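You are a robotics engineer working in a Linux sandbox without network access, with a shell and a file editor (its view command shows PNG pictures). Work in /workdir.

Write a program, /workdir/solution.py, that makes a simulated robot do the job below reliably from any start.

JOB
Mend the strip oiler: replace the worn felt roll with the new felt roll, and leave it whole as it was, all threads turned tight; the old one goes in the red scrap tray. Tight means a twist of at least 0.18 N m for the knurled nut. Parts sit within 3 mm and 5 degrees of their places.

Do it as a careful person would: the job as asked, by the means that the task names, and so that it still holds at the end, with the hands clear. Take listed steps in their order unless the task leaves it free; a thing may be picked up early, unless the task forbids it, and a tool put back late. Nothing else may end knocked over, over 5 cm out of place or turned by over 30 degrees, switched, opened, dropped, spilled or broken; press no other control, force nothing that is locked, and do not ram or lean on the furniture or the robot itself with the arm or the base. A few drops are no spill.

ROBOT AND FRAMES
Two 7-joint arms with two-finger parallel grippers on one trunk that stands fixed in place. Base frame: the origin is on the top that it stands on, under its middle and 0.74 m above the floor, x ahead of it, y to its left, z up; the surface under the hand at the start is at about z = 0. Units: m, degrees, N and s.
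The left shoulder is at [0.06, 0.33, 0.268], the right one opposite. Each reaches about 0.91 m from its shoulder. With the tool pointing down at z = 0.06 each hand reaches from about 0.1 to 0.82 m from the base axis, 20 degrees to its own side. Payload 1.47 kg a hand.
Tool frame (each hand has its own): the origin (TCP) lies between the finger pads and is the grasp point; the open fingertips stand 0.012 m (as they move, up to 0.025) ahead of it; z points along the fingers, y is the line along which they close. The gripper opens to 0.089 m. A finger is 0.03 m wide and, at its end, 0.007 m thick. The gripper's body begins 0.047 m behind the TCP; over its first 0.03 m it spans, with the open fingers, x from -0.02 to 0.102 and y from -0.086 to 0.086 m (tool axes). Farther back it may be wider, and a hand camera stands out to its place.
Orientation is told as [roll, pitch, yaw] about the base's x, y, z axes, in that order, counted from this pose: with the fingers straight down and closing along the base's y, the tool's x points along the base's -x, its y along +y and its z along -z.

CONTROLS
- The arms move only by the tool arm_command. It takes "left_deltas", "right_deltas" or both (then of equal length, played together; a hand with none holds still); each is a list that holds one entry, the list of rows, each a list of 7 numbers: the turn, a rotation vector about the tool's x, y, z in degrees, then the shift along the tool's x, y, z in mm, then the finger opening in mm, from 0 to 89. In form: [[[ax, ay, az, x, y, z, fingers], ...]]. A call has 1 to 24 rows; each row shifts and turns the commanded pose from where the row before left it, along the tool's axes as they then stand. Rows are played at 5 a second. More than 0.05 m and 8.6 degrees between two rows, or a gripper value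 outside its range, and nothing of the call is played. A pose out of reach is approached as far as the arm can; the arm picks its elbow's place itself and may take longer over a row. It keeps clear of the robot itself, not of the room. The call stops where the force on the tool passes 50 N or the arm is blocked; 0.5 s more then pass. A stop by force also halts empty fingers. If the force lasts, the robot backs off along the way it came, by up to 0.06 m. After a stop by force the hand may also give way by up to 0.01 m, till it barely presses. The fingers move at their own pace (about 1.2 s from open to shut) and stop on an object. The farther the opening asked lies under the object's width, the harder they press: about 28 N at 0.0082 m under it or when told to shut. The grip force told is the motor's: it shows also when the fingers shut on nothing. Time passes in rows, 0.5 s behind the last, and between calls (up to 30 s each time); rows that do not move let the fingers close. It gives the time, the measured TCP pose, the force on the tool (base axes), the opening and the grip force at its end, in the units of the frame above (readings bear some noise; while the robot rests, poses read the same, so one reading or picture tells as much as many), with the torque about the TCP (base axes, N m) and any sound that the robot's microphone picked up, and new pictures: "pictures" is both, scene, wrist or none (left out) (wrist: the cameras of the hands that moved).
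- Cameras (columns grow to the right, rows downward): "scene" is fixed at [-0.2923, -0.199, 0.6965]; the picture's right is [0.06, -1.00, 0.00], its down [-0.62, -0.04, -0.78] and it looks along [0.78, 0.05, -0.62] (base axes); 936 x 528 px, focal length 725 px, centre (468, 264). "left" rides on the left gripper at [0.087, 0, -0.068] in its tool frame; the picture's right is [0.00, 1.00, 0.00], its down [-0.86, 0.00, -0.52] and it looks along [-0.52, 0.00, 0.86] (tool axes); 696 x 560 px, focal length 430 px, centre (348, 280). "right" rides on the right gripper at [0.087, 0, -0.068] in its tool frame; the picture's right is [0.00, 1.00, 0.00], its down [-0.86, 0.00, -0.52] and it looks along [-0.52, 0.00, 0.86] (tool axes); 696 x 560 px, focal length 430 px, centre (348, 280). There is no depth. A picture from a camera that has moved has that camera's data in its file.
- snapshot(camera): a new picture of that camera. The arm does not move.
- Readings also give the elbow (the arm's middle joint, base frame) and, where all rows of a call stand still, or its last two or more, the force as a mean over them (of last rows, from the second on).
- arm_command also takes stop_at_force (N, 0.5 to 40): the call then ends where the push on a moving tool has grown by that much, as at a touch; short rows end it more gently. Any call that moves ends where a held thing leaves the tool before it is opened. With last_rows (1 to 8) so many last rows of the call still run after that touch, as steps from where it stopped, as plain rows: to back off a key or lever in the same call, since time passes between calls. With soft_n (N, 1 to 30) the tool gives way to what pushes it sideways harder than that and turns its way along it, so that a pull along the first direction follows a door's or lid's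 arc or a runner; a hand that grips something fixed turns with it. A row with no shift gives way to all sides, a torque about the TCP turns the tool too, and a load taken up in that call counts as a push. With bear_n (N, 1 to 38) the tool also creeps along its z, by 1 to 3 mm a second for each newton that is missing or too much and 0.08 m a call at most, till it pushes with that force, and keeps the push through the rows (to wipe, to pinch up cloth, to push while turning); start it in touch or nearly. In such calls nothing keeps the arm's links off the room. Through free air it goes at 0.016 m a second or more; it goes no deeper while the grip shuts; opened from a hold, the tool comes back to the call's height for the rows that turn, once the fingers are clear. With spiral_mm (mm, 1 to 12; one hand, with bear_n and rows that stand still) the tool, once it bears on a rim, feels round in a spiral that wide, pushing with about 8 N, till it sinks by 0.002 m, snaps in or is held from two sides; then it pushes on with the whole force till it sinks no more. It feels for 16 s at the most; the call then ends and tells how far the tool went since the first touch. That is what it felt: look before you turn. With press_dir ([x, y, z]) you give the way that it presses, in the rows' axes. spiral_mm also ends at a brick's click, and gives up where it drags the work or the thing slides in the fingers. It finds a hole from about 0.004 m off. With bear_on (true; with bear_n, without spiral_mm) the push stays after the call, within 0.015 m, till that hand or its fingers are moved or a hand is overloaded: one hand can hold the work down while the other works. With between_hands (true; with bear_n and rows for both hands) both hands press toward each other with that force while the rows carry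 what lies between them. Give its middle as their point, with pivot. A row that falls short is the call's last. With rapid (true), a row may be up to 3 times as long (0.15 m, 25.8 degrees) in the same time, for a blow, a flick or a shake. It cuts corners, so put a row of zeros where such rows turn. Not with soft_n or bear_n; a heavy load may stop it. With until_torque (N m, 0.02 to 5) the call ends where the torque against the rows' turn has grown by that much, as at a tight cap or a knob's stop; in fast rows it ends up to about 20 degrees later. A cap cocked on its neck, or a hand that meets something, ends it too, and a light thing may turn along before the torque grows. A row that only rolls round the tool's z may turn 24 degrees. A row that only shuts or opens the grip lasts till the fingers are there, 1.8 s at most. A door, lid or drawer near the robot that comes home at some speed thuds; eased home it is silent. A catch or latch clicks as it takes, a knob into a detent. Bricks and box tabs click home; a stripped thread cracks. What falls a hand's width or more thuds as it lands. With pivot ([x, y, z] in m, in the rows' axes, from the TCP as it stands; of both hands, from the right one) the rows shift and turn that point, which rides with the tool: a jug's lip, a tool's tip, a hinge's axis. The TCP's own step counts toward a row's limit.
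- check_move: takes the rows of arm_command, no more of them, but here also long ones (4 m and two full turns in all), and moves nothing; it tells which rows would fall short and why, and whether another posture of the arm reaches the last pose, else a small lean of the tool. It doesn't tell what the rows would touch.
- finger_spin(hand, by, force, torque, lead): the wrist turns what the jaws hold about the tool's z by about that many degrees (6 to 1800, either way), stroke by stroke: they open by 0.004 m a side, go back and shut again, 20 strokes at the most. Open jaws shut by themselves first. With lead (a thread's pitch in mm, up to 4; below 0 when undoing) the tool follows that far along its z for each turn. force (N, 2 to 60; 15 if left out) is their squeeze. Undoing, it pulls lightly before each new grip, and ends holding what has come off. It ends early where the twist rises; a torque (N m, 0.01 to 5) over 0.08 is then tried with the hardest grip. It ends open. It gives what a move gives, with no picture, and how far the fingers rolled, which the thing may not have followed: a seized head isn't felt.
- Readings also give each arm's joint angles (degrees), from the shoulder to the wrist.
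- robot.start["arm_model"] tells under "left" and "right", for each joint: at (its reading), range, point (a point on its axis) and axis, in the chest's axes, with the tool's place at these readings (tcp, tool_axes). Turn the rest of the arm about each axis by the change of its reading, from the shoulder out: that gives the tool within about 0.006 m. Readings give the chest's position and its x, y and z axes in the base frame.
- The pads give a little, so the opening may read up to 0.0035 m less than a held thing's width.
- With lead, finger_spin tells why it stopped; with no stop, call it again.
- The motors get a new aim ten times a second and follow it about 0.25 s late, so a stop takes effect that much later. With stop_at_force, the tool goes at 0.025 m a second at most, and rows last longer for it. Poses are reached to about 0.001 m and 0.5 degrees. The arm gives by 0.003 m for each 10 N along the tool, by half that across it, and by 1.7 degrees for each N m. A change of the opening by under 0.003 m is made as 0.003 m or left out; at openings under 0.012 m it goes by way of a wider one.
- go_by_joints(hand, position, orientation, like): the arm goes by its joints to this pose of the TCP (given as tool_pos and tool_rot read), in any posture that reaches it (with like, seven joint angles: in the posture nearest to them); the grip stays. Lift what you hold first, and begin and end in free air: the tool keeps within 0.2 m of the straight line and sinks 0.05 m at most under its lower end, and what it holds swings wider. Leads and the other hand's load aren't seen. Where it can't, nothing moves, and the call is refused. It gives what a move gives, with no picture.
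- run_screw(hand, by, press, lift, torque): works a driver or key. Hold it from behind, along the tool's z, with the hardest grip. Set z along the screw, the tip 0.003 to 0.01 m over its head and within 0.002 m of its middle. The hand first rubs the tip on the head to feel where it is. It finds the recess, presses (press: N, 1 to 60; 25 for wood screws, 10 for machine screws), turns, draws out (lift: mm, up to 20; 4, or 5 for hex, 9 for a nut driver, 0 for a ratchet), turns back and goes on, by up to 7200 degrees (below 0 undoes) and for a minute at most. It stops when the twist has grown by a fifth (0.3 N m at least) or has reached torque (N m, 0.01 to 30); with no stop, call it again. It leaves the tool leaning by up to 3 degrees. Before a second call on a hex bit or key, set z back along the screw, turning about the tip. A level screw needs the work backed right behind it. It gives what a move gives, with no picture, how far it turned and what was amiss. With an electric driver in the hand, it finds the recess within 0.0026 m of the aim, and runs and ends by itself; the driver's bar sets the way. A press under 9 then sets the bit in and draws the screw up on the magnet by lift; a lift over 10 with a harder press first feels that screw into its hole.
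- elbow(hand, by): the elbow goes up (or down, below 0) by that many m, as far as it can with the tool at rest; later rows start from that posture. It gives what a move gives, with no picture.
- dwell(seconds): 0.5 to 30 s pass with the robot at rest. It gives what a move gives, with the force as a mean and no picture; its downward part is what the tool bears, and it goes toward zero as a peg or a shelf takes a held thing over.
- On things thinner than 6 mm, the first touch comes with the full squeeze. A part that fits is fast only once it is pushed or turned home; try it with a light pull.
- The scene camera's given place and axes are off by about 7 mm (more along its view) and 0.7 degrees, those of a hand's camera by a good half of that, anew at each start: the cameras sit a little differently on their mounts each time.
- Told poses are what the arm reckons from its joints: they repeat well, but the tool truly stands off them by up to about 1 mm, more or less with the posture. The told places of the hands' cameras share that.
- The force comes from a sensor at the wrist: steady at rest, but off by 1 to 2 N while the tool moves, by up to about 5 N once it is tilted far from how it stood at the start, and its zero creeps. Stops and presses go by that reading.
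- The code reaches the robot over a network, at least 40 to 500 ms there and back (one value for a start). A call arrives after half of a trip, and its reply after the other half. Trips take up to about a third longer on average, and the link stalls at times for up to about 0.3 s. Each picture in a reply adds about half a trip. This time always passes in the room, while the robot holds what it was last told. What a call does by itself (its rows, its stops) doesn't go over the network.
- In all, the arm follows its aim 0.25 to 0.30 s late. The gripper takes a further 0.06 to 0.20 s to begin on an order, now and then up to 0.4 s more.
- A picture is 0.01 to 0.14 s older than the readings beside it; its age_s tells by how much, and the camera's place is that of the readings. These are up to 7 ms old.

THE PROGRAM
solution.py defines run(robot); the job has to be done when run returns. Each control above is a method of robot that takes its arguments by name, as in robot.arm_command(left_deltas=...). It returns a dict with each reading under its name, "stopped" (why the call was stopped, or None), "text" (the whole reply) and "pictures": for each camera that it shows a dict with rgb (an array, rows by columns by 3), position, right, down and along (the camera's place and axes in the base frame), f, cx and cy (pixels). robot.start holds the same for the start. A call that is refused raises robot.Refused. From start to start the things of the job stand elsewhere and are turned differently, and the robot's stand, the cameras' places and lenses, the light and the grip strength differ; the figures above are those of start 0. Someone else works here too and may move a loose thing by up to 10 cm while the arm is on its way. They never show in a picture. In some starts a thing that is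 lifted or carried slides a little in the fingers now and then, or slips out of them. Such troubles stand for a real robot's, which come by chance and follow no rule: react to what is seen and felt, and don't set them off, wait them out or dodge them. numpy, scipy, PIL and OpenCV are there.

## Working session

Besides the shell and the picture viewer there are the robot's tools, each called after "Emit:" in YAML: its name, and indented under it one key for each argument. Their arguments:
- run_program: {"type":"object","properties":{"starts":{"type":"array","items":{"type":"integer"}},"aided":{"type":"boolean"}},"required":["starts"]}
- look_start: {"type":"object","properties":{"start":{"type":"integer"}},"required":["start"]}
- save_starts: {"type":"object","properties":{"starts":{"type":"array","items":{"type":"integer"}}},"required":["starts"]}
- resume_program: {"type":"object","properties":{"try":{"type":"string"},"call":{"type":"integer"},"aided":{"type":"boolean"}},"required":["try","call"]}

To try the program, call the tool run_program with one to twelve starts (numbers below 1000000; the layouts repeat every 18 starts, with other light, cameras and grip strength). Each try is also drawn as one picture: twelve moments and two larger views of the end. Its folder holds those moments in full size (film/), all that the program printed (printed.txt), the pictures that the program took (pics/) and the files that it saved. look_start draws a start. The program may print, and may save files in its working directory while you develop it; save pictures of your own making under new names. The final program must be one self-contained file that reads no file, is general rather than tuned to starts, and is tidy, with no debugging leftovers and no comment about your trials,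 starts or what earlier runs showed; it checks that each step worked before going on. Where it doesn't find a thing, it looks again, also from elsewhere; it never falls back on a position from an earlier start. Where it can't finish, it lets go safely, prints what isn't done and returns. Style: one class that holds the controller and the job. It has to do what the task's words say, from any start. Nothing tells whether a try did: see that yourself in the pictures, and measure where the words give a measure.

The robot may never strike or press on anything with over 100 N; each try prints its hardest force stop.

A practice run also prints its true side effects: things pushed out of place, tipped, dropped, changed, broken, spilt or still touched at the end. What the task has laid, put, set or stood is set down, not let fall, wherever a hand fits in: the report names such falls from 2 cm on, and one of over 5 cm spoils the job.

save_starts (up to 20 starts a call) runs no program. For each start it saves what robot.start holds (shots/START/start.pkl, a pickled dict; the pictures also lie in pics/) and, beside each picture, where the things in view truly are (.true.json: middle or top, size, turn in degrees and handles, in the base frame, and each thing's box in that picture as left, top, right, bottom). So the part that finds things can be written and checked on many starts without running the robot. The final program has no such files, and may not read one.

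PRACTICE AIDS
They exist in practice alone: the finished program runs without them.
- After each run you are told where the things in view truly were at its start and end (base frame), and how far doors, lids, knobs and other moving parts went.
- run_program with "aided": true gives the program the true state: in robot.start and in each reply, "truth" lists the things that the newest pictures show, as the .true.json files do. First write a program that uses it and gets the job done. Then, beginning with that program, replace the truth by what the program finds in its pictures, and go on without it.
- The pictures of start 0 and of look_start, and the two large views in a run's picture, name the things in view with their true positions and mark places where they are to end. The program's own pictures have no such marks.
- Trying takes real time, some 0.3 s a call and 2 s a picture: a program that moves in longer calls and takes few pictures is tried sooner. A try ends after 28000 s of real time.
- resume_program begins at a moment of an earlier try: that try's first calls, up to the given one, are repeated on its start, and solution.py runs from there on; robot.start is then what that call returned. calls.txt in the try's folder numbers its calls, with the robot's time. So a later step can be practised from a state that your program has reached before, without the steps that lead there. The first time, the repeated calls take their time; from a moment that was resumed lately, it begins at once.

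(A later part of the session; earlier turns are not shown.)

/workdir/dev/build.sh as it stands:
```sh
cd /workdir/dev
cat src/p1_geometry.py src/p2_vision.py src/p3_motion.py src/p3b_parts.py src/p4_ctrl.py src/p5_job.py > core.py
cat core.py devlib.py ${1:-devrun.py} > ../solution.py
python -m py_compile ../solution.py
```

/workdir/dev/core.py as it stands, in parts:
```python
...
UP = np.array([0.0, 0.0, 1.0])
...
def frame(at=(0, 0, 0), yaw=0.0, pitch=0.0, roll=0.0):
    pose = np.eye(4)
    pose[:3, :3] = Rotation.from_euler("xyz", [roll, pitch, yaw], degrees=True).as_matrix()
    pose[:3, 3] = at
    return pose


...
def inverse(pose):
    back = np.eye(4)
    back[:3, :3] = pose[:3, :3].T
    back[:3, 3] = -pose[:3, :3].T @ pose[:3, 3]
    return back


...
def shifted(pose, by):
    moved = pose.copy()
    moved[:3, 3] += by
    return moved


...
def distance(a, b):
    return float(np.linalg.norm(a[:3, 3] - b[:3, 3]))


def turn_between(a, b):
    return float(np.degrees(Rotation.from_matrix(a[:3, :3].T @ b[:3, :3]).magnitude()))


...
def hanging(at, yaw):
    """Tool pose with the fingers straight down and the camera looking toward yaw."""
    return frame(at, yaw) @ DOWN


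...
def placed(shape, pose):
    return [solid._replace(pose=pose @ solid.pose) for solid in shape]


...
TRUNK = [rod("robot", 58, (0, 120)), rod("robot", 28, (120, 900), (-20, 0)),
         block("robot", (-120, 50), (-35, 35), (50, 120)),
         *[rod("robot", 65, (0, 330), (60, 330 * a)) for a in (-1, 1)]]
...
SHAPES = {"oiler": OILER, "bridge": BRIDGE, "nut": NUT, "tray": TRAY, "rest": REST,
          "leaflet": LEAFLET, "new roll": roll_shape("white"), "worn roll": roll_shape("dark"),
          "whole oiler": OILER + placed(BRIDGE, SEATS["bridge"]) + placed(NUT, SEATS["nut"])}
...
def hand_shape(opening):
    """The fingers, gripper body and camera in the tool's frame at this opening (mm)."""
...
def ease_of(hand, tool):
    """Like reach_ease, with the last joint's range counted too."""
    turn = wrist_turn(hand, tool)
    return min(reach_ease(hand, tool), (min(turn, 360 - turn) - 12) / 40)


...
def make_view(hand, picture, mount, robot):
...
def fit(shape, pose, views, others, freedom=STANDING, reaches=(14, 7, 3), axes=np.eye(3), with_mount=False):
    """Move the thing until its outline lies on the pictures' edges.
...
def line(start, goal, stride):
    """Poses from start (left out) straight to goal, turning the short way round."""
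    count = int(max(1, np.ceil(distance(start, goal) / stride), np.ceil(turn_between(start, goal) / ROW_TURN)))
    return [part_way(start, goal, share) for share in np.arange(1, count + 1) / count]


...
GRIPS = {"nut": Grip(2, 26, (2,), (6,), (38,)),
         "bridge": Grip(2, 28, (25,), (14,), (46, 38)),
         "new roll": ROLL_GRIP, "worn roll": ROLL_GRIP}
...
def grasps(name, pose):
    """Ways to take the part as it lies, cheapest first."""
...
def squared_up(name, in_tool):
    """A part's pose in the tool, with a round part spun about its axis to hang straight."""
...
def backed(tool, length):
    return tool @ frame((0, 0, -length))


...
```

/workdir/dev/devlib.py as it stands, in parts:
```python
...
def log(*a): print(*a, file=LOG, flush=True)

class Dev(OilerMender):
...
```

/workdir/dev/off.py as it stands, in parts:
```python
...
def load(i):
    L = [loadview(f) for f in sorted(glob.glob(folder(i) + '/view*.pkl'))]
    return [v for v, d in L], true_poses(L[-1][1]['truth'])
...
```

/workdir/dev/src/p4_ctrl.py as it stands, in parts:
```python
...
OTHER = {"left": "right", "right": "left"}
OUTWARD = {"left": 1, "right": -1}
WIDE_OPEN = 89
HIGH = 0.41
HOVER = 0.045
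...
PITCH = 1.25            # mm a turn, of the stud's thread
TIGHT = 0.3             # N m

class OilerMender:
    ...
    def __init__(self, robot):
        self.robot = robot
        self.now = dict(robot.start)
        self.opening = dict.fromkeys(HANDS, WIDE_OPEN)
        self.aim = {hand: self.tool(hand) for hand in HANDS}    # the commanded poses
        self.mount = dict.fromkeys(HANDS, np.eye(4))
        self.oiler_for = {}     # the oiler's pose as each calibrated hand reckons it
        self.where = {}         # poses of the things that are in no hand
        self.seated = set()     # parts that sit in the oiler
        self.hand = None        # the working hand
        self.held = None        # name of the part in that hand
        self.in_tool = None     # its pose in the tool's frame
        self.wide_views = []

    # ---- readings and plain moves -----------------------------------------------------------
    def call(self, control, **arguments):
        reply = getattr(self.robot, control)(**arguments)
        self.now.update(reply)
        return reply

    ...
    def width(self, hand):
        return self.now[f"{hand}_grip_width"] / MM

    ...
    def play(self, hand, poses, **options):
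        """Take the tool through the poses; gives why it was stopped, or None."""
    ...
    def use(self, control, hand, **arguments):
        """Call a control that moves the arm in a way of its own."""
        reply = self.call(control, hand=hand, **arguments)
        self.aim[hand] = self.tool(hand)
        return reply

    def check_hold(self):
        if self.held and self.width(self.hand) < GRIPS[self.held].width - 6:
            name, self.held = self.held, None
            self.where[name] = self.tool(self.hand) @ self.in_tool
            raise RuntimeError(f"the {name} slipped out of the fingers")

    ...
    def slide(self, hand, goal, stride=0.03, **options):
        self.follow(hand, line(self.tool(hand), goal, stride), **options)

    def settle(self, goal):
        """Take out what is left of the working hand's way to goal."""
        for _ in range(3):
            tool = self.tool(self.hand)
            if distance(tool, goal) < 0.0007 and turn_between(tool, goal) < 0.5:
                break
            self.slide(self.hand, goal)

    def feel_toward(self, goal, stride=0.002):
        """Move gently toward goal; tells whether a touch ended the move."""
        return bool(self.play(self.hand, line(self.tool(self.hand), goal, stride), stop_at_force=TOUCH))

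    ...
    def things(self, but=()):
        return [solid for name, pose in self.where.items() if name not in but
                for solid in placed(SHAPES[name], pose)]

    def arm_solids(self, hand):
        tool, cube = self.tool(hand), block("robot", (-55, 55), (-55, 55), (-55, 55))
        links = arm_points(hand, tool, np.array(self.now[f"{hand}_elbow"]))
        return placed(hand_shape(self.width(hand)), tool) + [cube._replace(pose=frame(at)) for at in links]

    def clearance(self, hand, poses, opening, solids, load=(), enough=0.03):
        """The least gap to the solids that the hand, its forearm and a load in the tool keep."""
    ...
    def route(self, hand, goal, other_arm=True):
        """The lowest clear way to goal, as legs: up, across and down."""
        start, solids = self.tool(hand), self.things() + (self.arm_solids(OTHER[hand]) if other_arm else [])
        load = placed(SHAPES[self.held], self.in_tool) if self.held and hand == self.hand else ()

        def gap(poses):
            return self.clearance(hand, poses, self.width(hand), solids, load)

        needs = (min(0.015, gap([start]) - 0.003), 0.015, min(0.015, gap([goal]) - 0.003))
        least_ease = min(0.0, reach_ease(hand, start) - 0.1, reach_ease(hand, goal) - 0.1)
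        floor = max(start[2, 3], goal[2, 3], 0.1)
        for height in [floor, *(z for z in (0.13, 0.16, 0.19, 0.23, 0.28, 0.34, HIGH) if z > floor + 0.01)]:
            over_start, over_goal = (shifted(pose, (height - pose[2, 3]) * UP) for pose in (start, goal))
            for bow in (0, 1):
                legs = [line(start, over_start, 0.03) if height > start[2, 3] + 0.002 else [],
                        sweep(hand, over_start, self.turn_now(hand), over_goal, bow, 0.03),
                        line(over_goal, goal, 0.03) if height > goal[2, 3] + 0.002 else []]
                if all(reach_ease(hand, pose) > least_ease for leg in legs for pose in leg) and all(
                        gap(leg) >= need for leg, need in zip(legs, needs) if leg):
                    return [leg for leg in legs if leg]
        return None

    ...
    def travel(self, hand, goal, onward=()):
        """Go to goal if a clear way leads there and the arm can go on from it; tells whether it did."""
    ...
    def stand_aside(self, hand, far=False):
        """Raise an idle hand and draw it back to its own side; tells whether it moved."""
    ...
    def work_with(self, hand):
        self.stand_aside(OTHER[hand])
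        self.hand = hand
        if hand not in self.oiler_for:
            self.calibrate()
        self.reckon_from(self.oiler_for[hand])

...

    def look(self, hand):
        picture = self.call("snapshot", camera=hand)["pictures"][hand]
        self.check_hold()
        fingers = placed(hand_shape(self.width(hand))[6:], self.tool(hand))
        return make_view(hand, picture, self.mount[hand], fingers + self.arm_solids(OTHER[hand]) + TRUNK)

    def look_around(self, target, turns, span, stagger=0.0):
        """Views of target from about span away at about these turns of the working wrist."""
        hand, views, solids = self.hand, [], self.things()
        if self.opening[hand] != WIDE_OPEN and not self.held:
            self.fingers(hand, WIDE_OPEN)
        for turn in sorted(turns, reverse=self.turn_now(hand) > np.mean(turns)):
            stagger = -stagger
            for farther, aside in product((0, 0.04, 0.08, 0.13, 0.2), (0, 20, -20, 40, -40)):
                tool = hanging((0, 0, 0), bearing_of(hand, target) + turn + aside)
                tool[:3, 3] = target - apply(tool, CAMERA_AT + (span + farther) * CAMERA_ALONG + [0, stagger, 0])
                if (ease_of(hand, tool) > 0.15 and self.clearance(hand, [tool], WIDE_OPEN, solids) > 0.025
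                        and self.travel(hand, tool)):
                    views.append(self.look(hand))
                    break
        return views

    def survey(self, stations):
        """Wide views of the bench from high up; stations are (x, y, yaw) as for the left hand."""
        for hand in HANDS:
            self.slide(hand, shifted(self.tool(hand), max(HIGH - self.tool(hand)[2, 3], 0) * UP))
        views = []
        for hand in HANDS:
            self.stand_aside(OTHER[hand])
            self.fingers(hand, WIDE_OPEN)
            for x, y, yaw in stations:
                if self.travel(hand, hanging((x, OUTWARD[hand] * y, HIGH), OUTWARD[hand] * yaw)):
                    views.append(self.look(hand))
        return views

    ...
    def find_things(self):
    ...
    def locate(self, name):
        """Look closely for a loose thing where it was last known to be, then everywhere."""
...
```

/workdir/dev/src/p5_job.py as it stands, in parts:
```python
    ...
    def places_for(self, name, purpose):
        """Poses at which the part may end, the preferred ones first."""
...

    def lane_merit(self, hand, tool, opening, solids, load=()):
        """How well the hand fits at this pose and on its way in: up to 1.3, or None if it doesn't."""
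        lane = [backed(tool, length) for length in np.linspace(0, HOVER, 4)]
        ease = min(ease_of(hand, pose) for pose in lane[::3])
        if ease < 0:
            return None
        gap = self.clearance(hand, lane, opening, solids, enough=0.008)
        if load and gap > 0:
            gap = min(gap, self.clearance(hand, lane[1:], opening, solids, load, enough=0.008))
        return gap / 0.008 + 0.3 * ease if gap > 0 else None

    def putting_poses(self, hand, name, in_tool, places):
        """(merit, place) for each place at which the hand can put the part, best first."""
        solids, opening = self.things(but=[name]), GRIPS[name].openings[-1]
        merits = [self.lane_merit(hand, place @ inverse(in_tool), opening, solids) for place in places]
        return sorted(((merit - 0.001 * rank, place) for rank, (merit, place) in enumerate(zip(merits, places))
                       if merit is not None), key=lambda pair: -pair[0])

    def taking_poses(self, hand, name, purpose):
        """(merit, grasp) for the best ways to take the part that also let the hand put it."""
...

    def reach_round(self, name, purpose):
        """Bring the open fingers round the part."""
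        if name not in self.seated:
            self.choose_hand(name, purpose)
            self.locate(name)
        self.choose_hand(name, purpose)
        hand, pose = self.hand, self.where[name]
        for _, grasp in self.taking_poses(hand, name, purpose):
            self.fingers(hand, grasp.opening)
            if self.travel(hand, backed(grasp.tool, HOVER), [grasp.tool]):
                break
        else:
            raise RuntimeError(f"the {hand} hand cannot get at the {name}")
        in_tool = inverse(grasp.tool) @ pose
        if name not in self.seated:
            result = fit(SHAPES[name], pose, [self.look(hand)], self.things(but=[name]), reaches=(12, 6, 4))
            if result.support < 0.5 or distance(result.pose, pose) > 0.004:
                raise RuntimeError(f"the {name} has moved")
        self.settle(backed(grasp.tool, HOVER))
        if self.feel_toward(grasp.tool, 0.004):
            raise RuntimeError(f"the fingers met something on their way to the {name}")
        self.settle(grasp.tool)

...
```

```bash
cd /workdir/dev; python - <<'E'
s=open('src/p4_ctrl.py').read()
s=s.replace('''        self.in_tool = None     # its pose in the tool's frame
''','''        self.in_tool = None     # its pose in the tool's frame
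        self.first_seen = None  # the same as the camera showed it when it was gripped
''')
s=s.replace('''    def look(self, hand):
        picture = self.call("snapshot", camera=hand)["pictures"][hand]
        self.check_hold()
        fingers = placed(hand_shape(self.width(hand))[6:], self.tool(hand))
        return make_view(hand, picture, self.mount[hand], fingers + self.arm_solids(OTHER[hand]) + TRUNK)
''','''    def look(self, hand):
        picture = self.call("snapshot", camera=hand)["pictures"][hand]
        self.check_hold()
        near = placed(self.load(hand) + hand_shape(self.width(hand))[6:], self.tool(hand))
        return make_view(hand, picture, self.mount[hand], near + self.arm_solids(OTHER[hand]) + TRUNK)
''')
s=s.replace('''    def arm_solids(self, hand):''','''    def load(self, hand):
        return placed(SHAPES[self.held], self.in_tool) if self.held and hand == self.hand else []

    def arm_solids(self, hand):''')
s=s.replace('''        load = placed(SHAPES[self.held], self.in_tool) if self.held and hand == self.hand else ()

        def gap(poses):
            return self.clearance(hand, poses, self.width(hand), solids, load)''','''
        def gap(poses):
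            return self.clearance(hand, poses, self.width(hand), solids, self.load(hand))''')
s=s.replace('''        if self.opening[hand] != WIDE_OPEN and not self.held:
            self.fingers(hand, WIDE_OPEN)
        for turn''','''        for turn''')
s=s.replace('''                        and self.travel(hand, tool)):
                    views.append(self.look(hand))
''','''                        and self.travel(hand, tool)):
                    views.append(self.look_past_fingers(hand))
''')
s=s.replace('''            self.fingers(hand, WIDE_OPEN)
            for x, y, yaw in stations:
                if self.travel(hand, hanging((x, OUTWARD[hand] * y, HIGH), OUTWARD[hand] * yaw)):
                    views.append(self.look(hand))''','''            for x, y, yaw in stations:
                if self.travel(hand, hanging((x, OUTWARD[hand] * y, HIGH), OUTWARD[hand] * yaw)):
                    views.append(self.look_past_fingers(hand))''')
s=s.replace('''    def look_around(self''','''    def look_past_fingers(self, hand):
        if self.opening[hand] != WIDE_OPEN and not self.load(hand):
            self.fingers(hand, WIDE_OPEN)
        return self.look(hand)

    def look_around(self''')
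s=s.replace("TIGHT = 0.3             # N m","TIGHT = 0.18            # N m")
open('src/p4_ctrl.py','w').write(s)

s=open('src/p5_job.py').read()
a=s.index("    def lane_merit"); b=s.index("    def putting_poses")
s=s[:a]+'''    def lane_merit(self, hand, tool, opening, solids, load=()):
        """How well the hand fits at this pose and on its way in: up to 1.3, or None if it doesn't."""
        lane = [backed(tool, length) for length in np.linspace(0, HOVER, 4)]
        ease, gap = min(ease_of(hand, pose) for pose in lane[::3]), 0.008
        for poses, carried in ((lane[:1], ()), (lane[1:], load)):
            if ease > 0 and gap > 0:
                gap = self.clearance(hand, poses, opening, solids, carried, enough=gap)
        return gap / 0.008 + 0.3 * ease if ease > 0 and gap > 0 else None

'''+s[b:]
a=s.index("    def reach_round")
s=s[:a]+'''    def plan_taking(self, name, purpose):
        """Find the part, choose the hand for it and give that hand's grasps, best first."""
        loose = name not in self.seated
        if loose:
            self.locate(name)
        plan = self.taking_poses(self.hand, name, purpose)
        merit = plan[0][0] if plan else -np.inf
        if merit < 0.85:
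            rival = self.taking_poses(OTHER[self.hand], name, purpose)
            if rival and rival[0][0] > merit + 0.25:
                self.work_with(OTHER[self.hand])
                if loose:
                    self.locate(name)
                plan = self.taking_poses(self.hand, name, purpose)
        return [grasp for _, grasp in plan]

    def reach_round(self, name, purpose):
        """Bring the open fingers round the part."""
        for grasp in self.plan_taking(name, purpose):
            if self.opening[self.hand] != grasp.opening:
                self.fingers(self.hand, grasp.opening)
            if self.travel(self.hand, backed(grasp.tool, HOVER), [grasp.tool]):
                break
        else:
            raise RuntimeError(f"the {self.hand} hand cannot get at the {name}")
        if name not in self.seated and not self.is_there(name, 0.003):
            raise RuntimeError(f"the {name} has moved")
        self.settle(backed(grasp.tool, HOVER))
        if self.feel_toward(grasp.tool, 0.003):
            raise RuntimeError(f"the fingers met something on their way to the {name}")
        self.settle(grasp.tool)

    def is_there(self, name, within):
        """Whether a new picture shows the thing where it is taken to be."""
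        pose = self.where[name]
        result = fit(SHAPES[name], pose, [self.look(self.hand)], self.things(but=[name]), reaches=(14, 7, 5))
        return result.support > 0.4 and distance(result.pose, pose) < within

    def grip(self, name):
        self.fingers(self.hand, 0)
        if abs(self.width(self.hand) - GRIPS[name].width + 1) > 4:
            self.fingers(self.hand, GRIPS[name].openings[-1])
            raise RuntimeError(f"the fingers missed the {name}")
        self.held, self.in_tool = name, squared_up(name, inverse(self.tool(self.hand)) @ self.where.pop(name))
        self.seated.discard(name)

    def take(self, name, purpose):
        self.reach_round(name, purpose)
        if name == "nut" and name in self.seated:
            self.unscrew()
        self.grip(name)
        self.first_seen = self.see_in_hand()
        self.slide(self.hand, backed(self.tool(self.hand), HOVER), 0.006, stop_at_force=15)

    def see_in_hand(self):
        """The part's pose in the tool as the camera shows it, or None."""
        tool, view = self.tool(self.hand), self.look(self.hand)
        view = view._replace(robot=view.robot[len(SHAPES[self.held]):])
        result = fit(SHAPES[self.held], tool @ self.in_tool, [view], self.things(),
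                     (0.005, 0.001, 0.005, 1, 5, 2), (20, 10, 5, 3), tool[:3, :3])
        return inverse(tool) @ result.pose if result.support > 0.4 else None

    def carry(self, purpose):
        """Bring the held part over a place for it; gives that place."""
        hand, name = self.hand, self.held
        for _, place in self.putting_poses(hand, name, self.in_tool, self.places_for(name, purpose)):
            goal = place @ inverse(self.in_tool)
            if self.travel(hand, shifted(goal, HOVER * UP), [goal]):
                return place
        raise RuntimeError(f"the {hand} hand cannot put the {name} down")

    def put(self, purpose):
        hand, name = self.hand, self.held
        place = self.carry(purpose)
        if purpose == "tray" and not self.is_there("tray", 0.008):
            self.locate("tray")
            place = self.carry(purpose)
        seen = self.see_in_hand()
        if seen is not None and self.first_seen is not None:
            log("   INHAND", name, ((seen[:3, 3] - self.first_seen[:3, 3]) * 1e3).round(1), turn_between(seen, self.first_seen))
            if distance(seen, self.first_seen) > 0.0015 and name != "worn roll":
                self.in_tool = squared_up(name, seen)
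        goal = place @ inverse(self.in_tool)
        self.settle(shifted(goal, HOVER * UP))
        touched = self.feel_toward(shifted(goal, -0.006 * UP), 0.0022)
        height = self.tool(hand)[2, 3] - goal[2, 3]
        log("   HEIGHT", name, purpose, touched, round(height, 4))
        threaded = name == "nut" and purpose == "seat"
        if not touched or height > (0.0105 if threaded else 0.002):
            raise RuntimeError(f"the {name} did not come to rest in its place")
        self.held, self.where[name] = None, place
        if purpose == "seat":
            self.seated.add(name)
        if threaded:
            self.screw_on()
        self.fingers(hand, GRIPS[name].openings[-1])
        self.slide(hand, backed(self.tool(hand), HOVER), 0.01)
        log("   THERE", name, self.is_there(name, 0.004))

    # ---- the nut ----------------------------------------------------------------------------

    def unscrew(self):
        for _ in range(5):
            reply = self.use("finger_spin", self.hand, by=-1800, lead=-PITCH, force=30, torque=0.8)
            if "come off" in (reply["stopped"] or ""):
                self.where["nut"] = self.tool(self.hand) @ inverse(grasps("nut", frame())[0].tool)
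                return
        raise RuntimeError("the nut does not come off")

    def screw_on(self):
        for _ in range(4):
            reply = self.use("finger_spin", self.hand, by=1800, lead=PITCH, force=30, torque=1.4 * TIGHT)
            if reply["stopped"]:
                break
        log("   TWIST", self.bears_twist())

    def bears_twist(self):
        """Turn the nut on slowly; tells whether its twist grew well beyond tight."""
        self.fingers(self.hand, 0)
        start = self.tool(self.hand)
        stopped = self.play(self.hand, [start @ frame(yaw=turn) for turn in np.arange(0.5, 12.1, 0.5)],
                            until_torque=1.3 * TIGHT)
        return "torque" in (stopped or "") or "twist" in (stopped or "")

    # ---- the job ----------------------------------------------------------------------------

    def recover(self):
        tool = self.tool(self.hand)
        if tool[2, 3] < 0.17:
            self.play(self.hand, line(tool, backed(tool, HOVER), 0.01))

    def move(self, name, purpose):
        for _ in range(4):
            try:
                if not self.held:
                    self.take(name, purpose)
                self.put(purpose)
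                return
            except RuntimeError as trouble:
                print(f"Trying again: {trouble}.")
                self.recover()
        raise RuntimeError(f"the {name} could not be moved")

    def mend(self):
        self.find_things()
        for name, purpose in (("nut", "bench"), ("bridge", "bench"), ("worn roll", "tray"),
                              ("new roll", "seat"), ("bridge", "seat"), ("nut", "seat")):
            self.move(name, purpose)
        self.stand_aside(self.hand)
'''
open('src/p5_job.py','w').write(s)
E
cat > devrun.py <<'E'

def run(robot):
    m = Dev(robot)
    try:
        m.mend()
    except RuntimeError as e:
        print('FAILED', e)
    finally:
        pickle.dump({k: v for k, v in m.__dict__.items() if k not in ('robot', 'wide_views')}, open('state.pkl', 'wb'))
E
sh build.sh
```

```text
(no output)
```

Emit:
run_program:
  starts: [1,2,3,4,5,6,7,8,9]
  aided: true

```text
start 1: the program ran to its end; ended at 932 s after 259 calls; force stops 0; side effects: none; picture: runs/018_start1/film.png
truly, at the start (base frame, m): new felt roll middle [0.498, 0.097, 0.018], turned 38.0 degrees; oiler bridge middle [0.43, 0.137, 0.114], turned -148.0 degrees; knurled nut middle [0.388, 0.11, 0.108], turned -148.0 degrees; worn felt roll middle [0.43, 0.137, 0.069], turned -148.0 degrees; scrap top [0.214, 0.124, 0.004], turned -177.0 degrees; leaflet middle [0.517, -0.065, 0.133], turned -151.0 degrees; roll rest middle [0.606, 0.27, 0.017], turned -148.0 degrees; red scrap tray middle [0.214, 0.124, 0.015], turned -177.0 degrees
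truly, at the end (base frame, m): new felt roll middle [0.431, 0.137, 0.069], turned -148.0 degrees; oiler bridge middle [0.43, 0.136, 0.114], turned 32.0 degrees; knurled nut middle [0.388, 0.11, 0.108], turned 19.0 degrees; worn felt roll middle [0.213, 0.124, 0.022], turned 93.0 degrees; scrap top [0.214, 0.124, 0.004], turned -177.0 degrees
Trying again: the nut has moved.
Trying again: the nut did not come to rest in its place.

start 2: the program ran to its end; ended at 501 s after 87 calls; force stops 0; side effects: so nut is still touched; picture: runs/018_start2/film.png
truly, at the start (base frame, m): new felt roll middle [0.494, 0.131, 0.018], turned -116.0 degrees; oiler bridge middle [0.52, 0.051, 0.114], turned -168.0 degrees; knurled nut middle [0.471, 0.041, 0.108], turned -168.0 degrees; worn felt roll middle [0.52, 0.051, 0.069], turned -168.0 degrees; scrap top [0.297, 0.009, 0.004], turned -173.0 degrees; leaflet middle [0.621, -0.143, 0.133], turned -168.0 degrees; red scrap tray middle [0.297, 0.009, 0.015], turned -173.0 degrees
truly, at the end (base frame, m): new felt roll middle [0.494, 0.131, 0.018], turned -116.0 degrees; oiler bridge middle [0.521, 0.051, 0.114], turned -168.0 degrees; knurled nut middle [0.6, 0.211, 0.053], turned 99.0 degrees; worn felt roll middle [0.52, 0.051, 0.069], turned -168.0 degrees; scrap top [0.297, 0.009, 0.004], turned -173.0 degrees; roll rest middle [0.731, 0.117, 0.017], turned -168.0 degrees; leaflet middle [0.621, -0.143, 0.133], turned -168.0 degrees; red scrap tray middle [0.297, 0.009, 0.015], turned -173.0 degrees
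Trying again: the nut did not come to rest in its place.
Trying again: the nut did not come to rest in its place.
Trying again: the nut did not come to rest in its place.
Trying again: the nut did not come to rest in its place.
FAILED the nut could not be moved

start 3: the program ran to its end; ended at 695 s after 203 calls; force stops 0; side effects: none; picture: runs/018_start3/film.png
truly, at the start (base frame, m): new felt roll middle [0.499, -0.205, 0.018], turned -16.0 degrees; oiler bridge middle [0.508, -0.084, 0.114], turned 176.0 degrees; knurled nut middle [0.458, -0.08, 0.108], turned 176.0 degrees; worn felt roll middle [0.508, -0.084, 0.069], turned 176.0 degrees; scrap top [0.41, 0.032, 0.004], turned -145.0 degrees; red scrap tray middle [0.41, 0.032, 0.015], turned -145.0 degrees; leaflet middle [0.603, -0.333, 0.133], turned 176.0 degrees
truly, at the end (base frame, m): new felt roll middle [0.507, -0.083, 0.069], turned -4.0 degrees; oiler bridge middle [0.508, -0.083, 0.114], turned -4.0 degrees; knurled nut middle [0.458, -0.08, 0.108], turned 170.0 degrees; worn felt roll middle [0.41, 0.031, 0.022], turned -145.0 degrees; scrap top [0.411, 0.033, 0.004], turned -145.0 degrees; leaflet middle [0.603, -0.333, 0.133], turned 176.0 degrees

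start 4: the program ran to its end; ended at 87 s after 57 calls; force stops 0; side effects: none; picture: runs/018_start4/film.png
truly, at the start (base frame, m): new felt roll middle [0.27, -0.017, 0.018], turned 102.0 degrees; oiler bridge middle [0.28, -0.171, 0.114], turned -51.0 degrees; knurled nut middle [0.312, -0.21, 0.108], turned -51.0 degrees; worn felt roll middle [0.28, -0.171, 0.069], turned -51.0 degrees; scrap top [0.296, -0.376, 0.004], turned -48.0 degrees; leaflet middle [0.465, -0.021, 0.133], turned -51.0 degrees; red scrap tray middle [0.296, -0.376, 0.015], turned -48.0 degrees; roll rest middle [0.126, -0.013, 0.017], turned -51.0 degrees
truly, at the end (base frame, m): new felt roll middle [0.27, -0.017, 0.018], turned 102.0 degrees; oiler bridge middle [0.28, -0.171, 0.114], turned -51.0 degrees; knurled nut middle [0.312, -0.21, 0.108], turned -51.0 degrees; worn felt roll middle [0.28, -0.171, 0.069], turned -51.0 degrees; scrap top [0.296, -0.376, 0.004], turned -48.0 degrees; roll rest middle [0.126, -0.013, 0.017], turned -51.0 degrees; leaflet middle [0.465, -0.021, 0.133], turned -51.0 degrees
Trying again: the left hand cannot get at the nut.
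Trying again: the left hand cannot get at the nut.
Trying again: the left hand cannot get at the nut.
Trying again: the left hand cannot get at the nut.
FAILED the nut could not be moved

start 5: the program ran to its end; ended at 674 s after 200 calls; force stops 0; side effects: none; picture: runs/018_start5/film.png
truly, at the start (base frame, m): new felt roll middle [0.235, 0.011, 0.018], turned -98.0 degrees; oiler bridge middle [0.351, -0.175, 0.114], turned -41.0 degrees; knurled nut middle [0.389, -0.207, 0.108], turned -41.0 degrees; worn felt roll middle [0.351, -0.175, 0.069], turned -41.0 degrees; scrap top [0.392, -0.408, 0.004], turned -53.0 degrees; leaflet middle [0.491, 0.011, 0.133], turned -42.0 degrees; red scrap tray middle [0.392, -0.408, 0.015], turned -53.0 degrees; roll rest middle [0.171, -0.047, 0.017], turned -41.0 degrees
truly, at the end (base frame, m): new felt roll middle [0.35, -0.174, 0.069], turned -40.0 degrees; oiler bridge middle [0.351, -0.175, 0.114], turned 139.0 degrees; knurled nut middle [0.389, -0.207, 0.108], turned 103.0 degrees; worn felt roll middle [0.391, -0.409, 0.022], turned -52.0 degrees; scrap top [0.392, -0.408, 0.004], turned -53.0 degrees; red scrap tray middle [0.392, -0.408, 0.015], turned -53.0 degrees

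start 6: the program ran to its end; ended at 377 s after 86 calls; force stops 0; side effects: so nut is still touched; picture: runs/018_start6/film.png
truly, at the start (base frame, m): new felt roll middle [0.247, -0.269, 0.018], turned -24.0 degrees; oiler bridge middle [0.31, -0.092, 0.114], turned -47.0 degrees; knurled nut middle [0.344, -0.128, 0.108], turned -47.0 degrees; worn felt roll middle [0.31, -0.092, 0.069], turned -47.0 degrees; scrap top [0.413, -0.298, 0.004], turned -73.0 degrees; leaflet middle [0.486, 0.036, 0.133], turned -47.0 degrees; red scrap tray middle [0.413, -0.298, 0.015], turned -73.0 degrees
truly, at the end (base frame, m): new felt roll middle [0.247, -0.269, 0.018], turned -24.0 degrees; oiler bridge middle [0.31, -0.092, 0.114], turned -47.0 degrees; knurled nut middle [0.448, -0.152, 0.052], turned 105.0 degrees; worn felt roll middle [0.31, -0.092, 0.069], turned -47.0 degrees; scrap top [0.413, -0.298, 0.004], turned -73.0 degrees; red scrap tray middle [0.413, -0.298, 0.015], turned -73.0 degrees; leaflet middle [0.486, 0.036, 0.133], turned -47.0 degrees; roll rest middle [0.144, 0.055, 0.017], turned -47.0 degrees
Trying again: the nut did not come to rest in its place.
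Trying again: the nut did not come to rest in its place.
Trying again: the nut did not come to rest in its place.
Trying again: the nut did not come to rest in its place.
FAILED the nut could not be moved

start 7: the program ran to its end; ended at 786 s after 218 calls; force stops 0; side effects: none; picture: runs/018_start7/film.png
truly, at the start (base frame, m): new felt roll middle [0.338, -0.008, 0.018], turned 23.0 degrees; oiler bridge middle [0.393, -0.134, 0.114], turned -33.0 degrees; knurled nut middle [0.435, -0.161, 0.108], turned -33.0 degrees; worn felt roll middle [0.393, -0.134, 0.069], turned -33.0 degrees; scrap top [0.581, -0.327, 0.004], turned -14.0 degrees; leaflet middle [0.542, 0.061, 0.133], turned -33.0 degrees; red scrap tray middle [0.581, -0.327, 0.015], turned -14.0 degrees; roll rest middle [0.198, -0.032, 0.017], turned -33.0 degrees
truly, at the end (base frame, m): new felt roll middle [0.394, -0.135, 0.069], turned 147.0 degrees; oiler bridge middle [0.394, -0.134, 0.114], turned -33.0 degrees; knurled nut middle [0.435, -0.161, 0.108], turned 102.0 degrees; worn felt roll middle [0.581, -0.329, 0.022], turned -104.0 degrees; scrap top [0.581, -0.327, 0.004], turned -14.0 degrees
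Trying again: the bridge did not come to rest in its place.

start 8: the program ran to its end; ended at 328 s after 80 calls; force stops 0; side effects: so nut is still touched; picture: runs/018_start8/film.png
truly, at the start (base frame, m): new felt roll middle [0.191, -0.038, 0.023], turned 15.0 degrees; oiler bridge middle [0.406, -0.137, 0.114], turned -40.0 degrees; knurled nut middle [0.444, -0.169, 0.108], turned -40.0 degrees; worn felt roll middle [0.406, -0.137, 0.069], turned -40.0 degrees; scrap top [0.496, -0.305, 0.004], turned -57.0 degrees; leaflet middle [0.582, -0.064, 0.133], turned -46.0 degrees; red scrap tray middle [0.496, -0.305, 0.015], turned -57.0 degrees; roll rest middle [0.131, -0.044, 0.017], turned -69.0 degrees
truly, at the end (base frame, m): new felt roll middle [0.191, -0.038, 0.023], turned 15.0 degrees; oiler bridge middle [0.406, -0.137, 0.114], turned -40.0 degrees; knurled nut middle [0.345, -0.237, 0.054], turned 139.0 degrees; worn felt roll middle [0.406, -0.137, 0.069], turned -40.0 degrees; scrap top [0.496, -0.305, 0.004], turned -57.0 degrees; red scrap tray middle [0.496, -0.305, 0.015], turned -57.0 degrees; leaflet middle [0.582, -0.064, 0.133], turned -46.0 degrees; roll rest middle [0.131, -0.044, 0.017], turned -69.0 degrees
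Trying again: the nut did not come to rest in its place.
Trying again: the nut did not come to rest in its place.
Trying again: the nut did not come to rest in its place.
Trying again: the nut did not come to rest in its place.
FAILED the nut could not be moved

start 9: the program ran to its end; ended at 828 s after 318 calls; force stops 0; side effects: none; picture: runs/018_start9/film.png
truly, at the start (base frame, m): new felt roll middle [0.206, 0.055, 0.018], turned 90.0 degrees; oiler bridge middle [0.33, 0.05, 0.114], turned -143.0 degrees; knurled nut middle [0.29, 0.02, 0.108], turned -143.0 degrees; worn felt roll middle [0.33, 0.05, 0.069], turned -143.0 degrees; scrap top [0.111, -0.117, 0.004], turned -165.0 degrees; roll rest middle [0.494, 0.198, 0.017], turned -143.0 degrees; leaflet middle [0.54, -0.041, 0.133], turned -141.0 degrees
truly, at the end (base frame, m): new felt roll middle [0.206, 0.055, 0.018], turned 90.0 degrees; oiler bridge middle [0.33, 0.05, 0.114], turned -143.0 degrees; knurled nut middle [0.29, 0.02, 0.116], turned -64.0 degrees; worn felt roll middle [0.33, 0.05, 0.069], turned -143.0 degrees; scrap top [0.111, -0.117, 0.004], turned -165.0 degrees
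Trying again: the nut slipped out of the fingers.
Trying again: the nut is not to be seen.
Trying again: the nut is not to be seen.
Trying again: the nut is not to be seen.
FAILED the nut could not be moved
```

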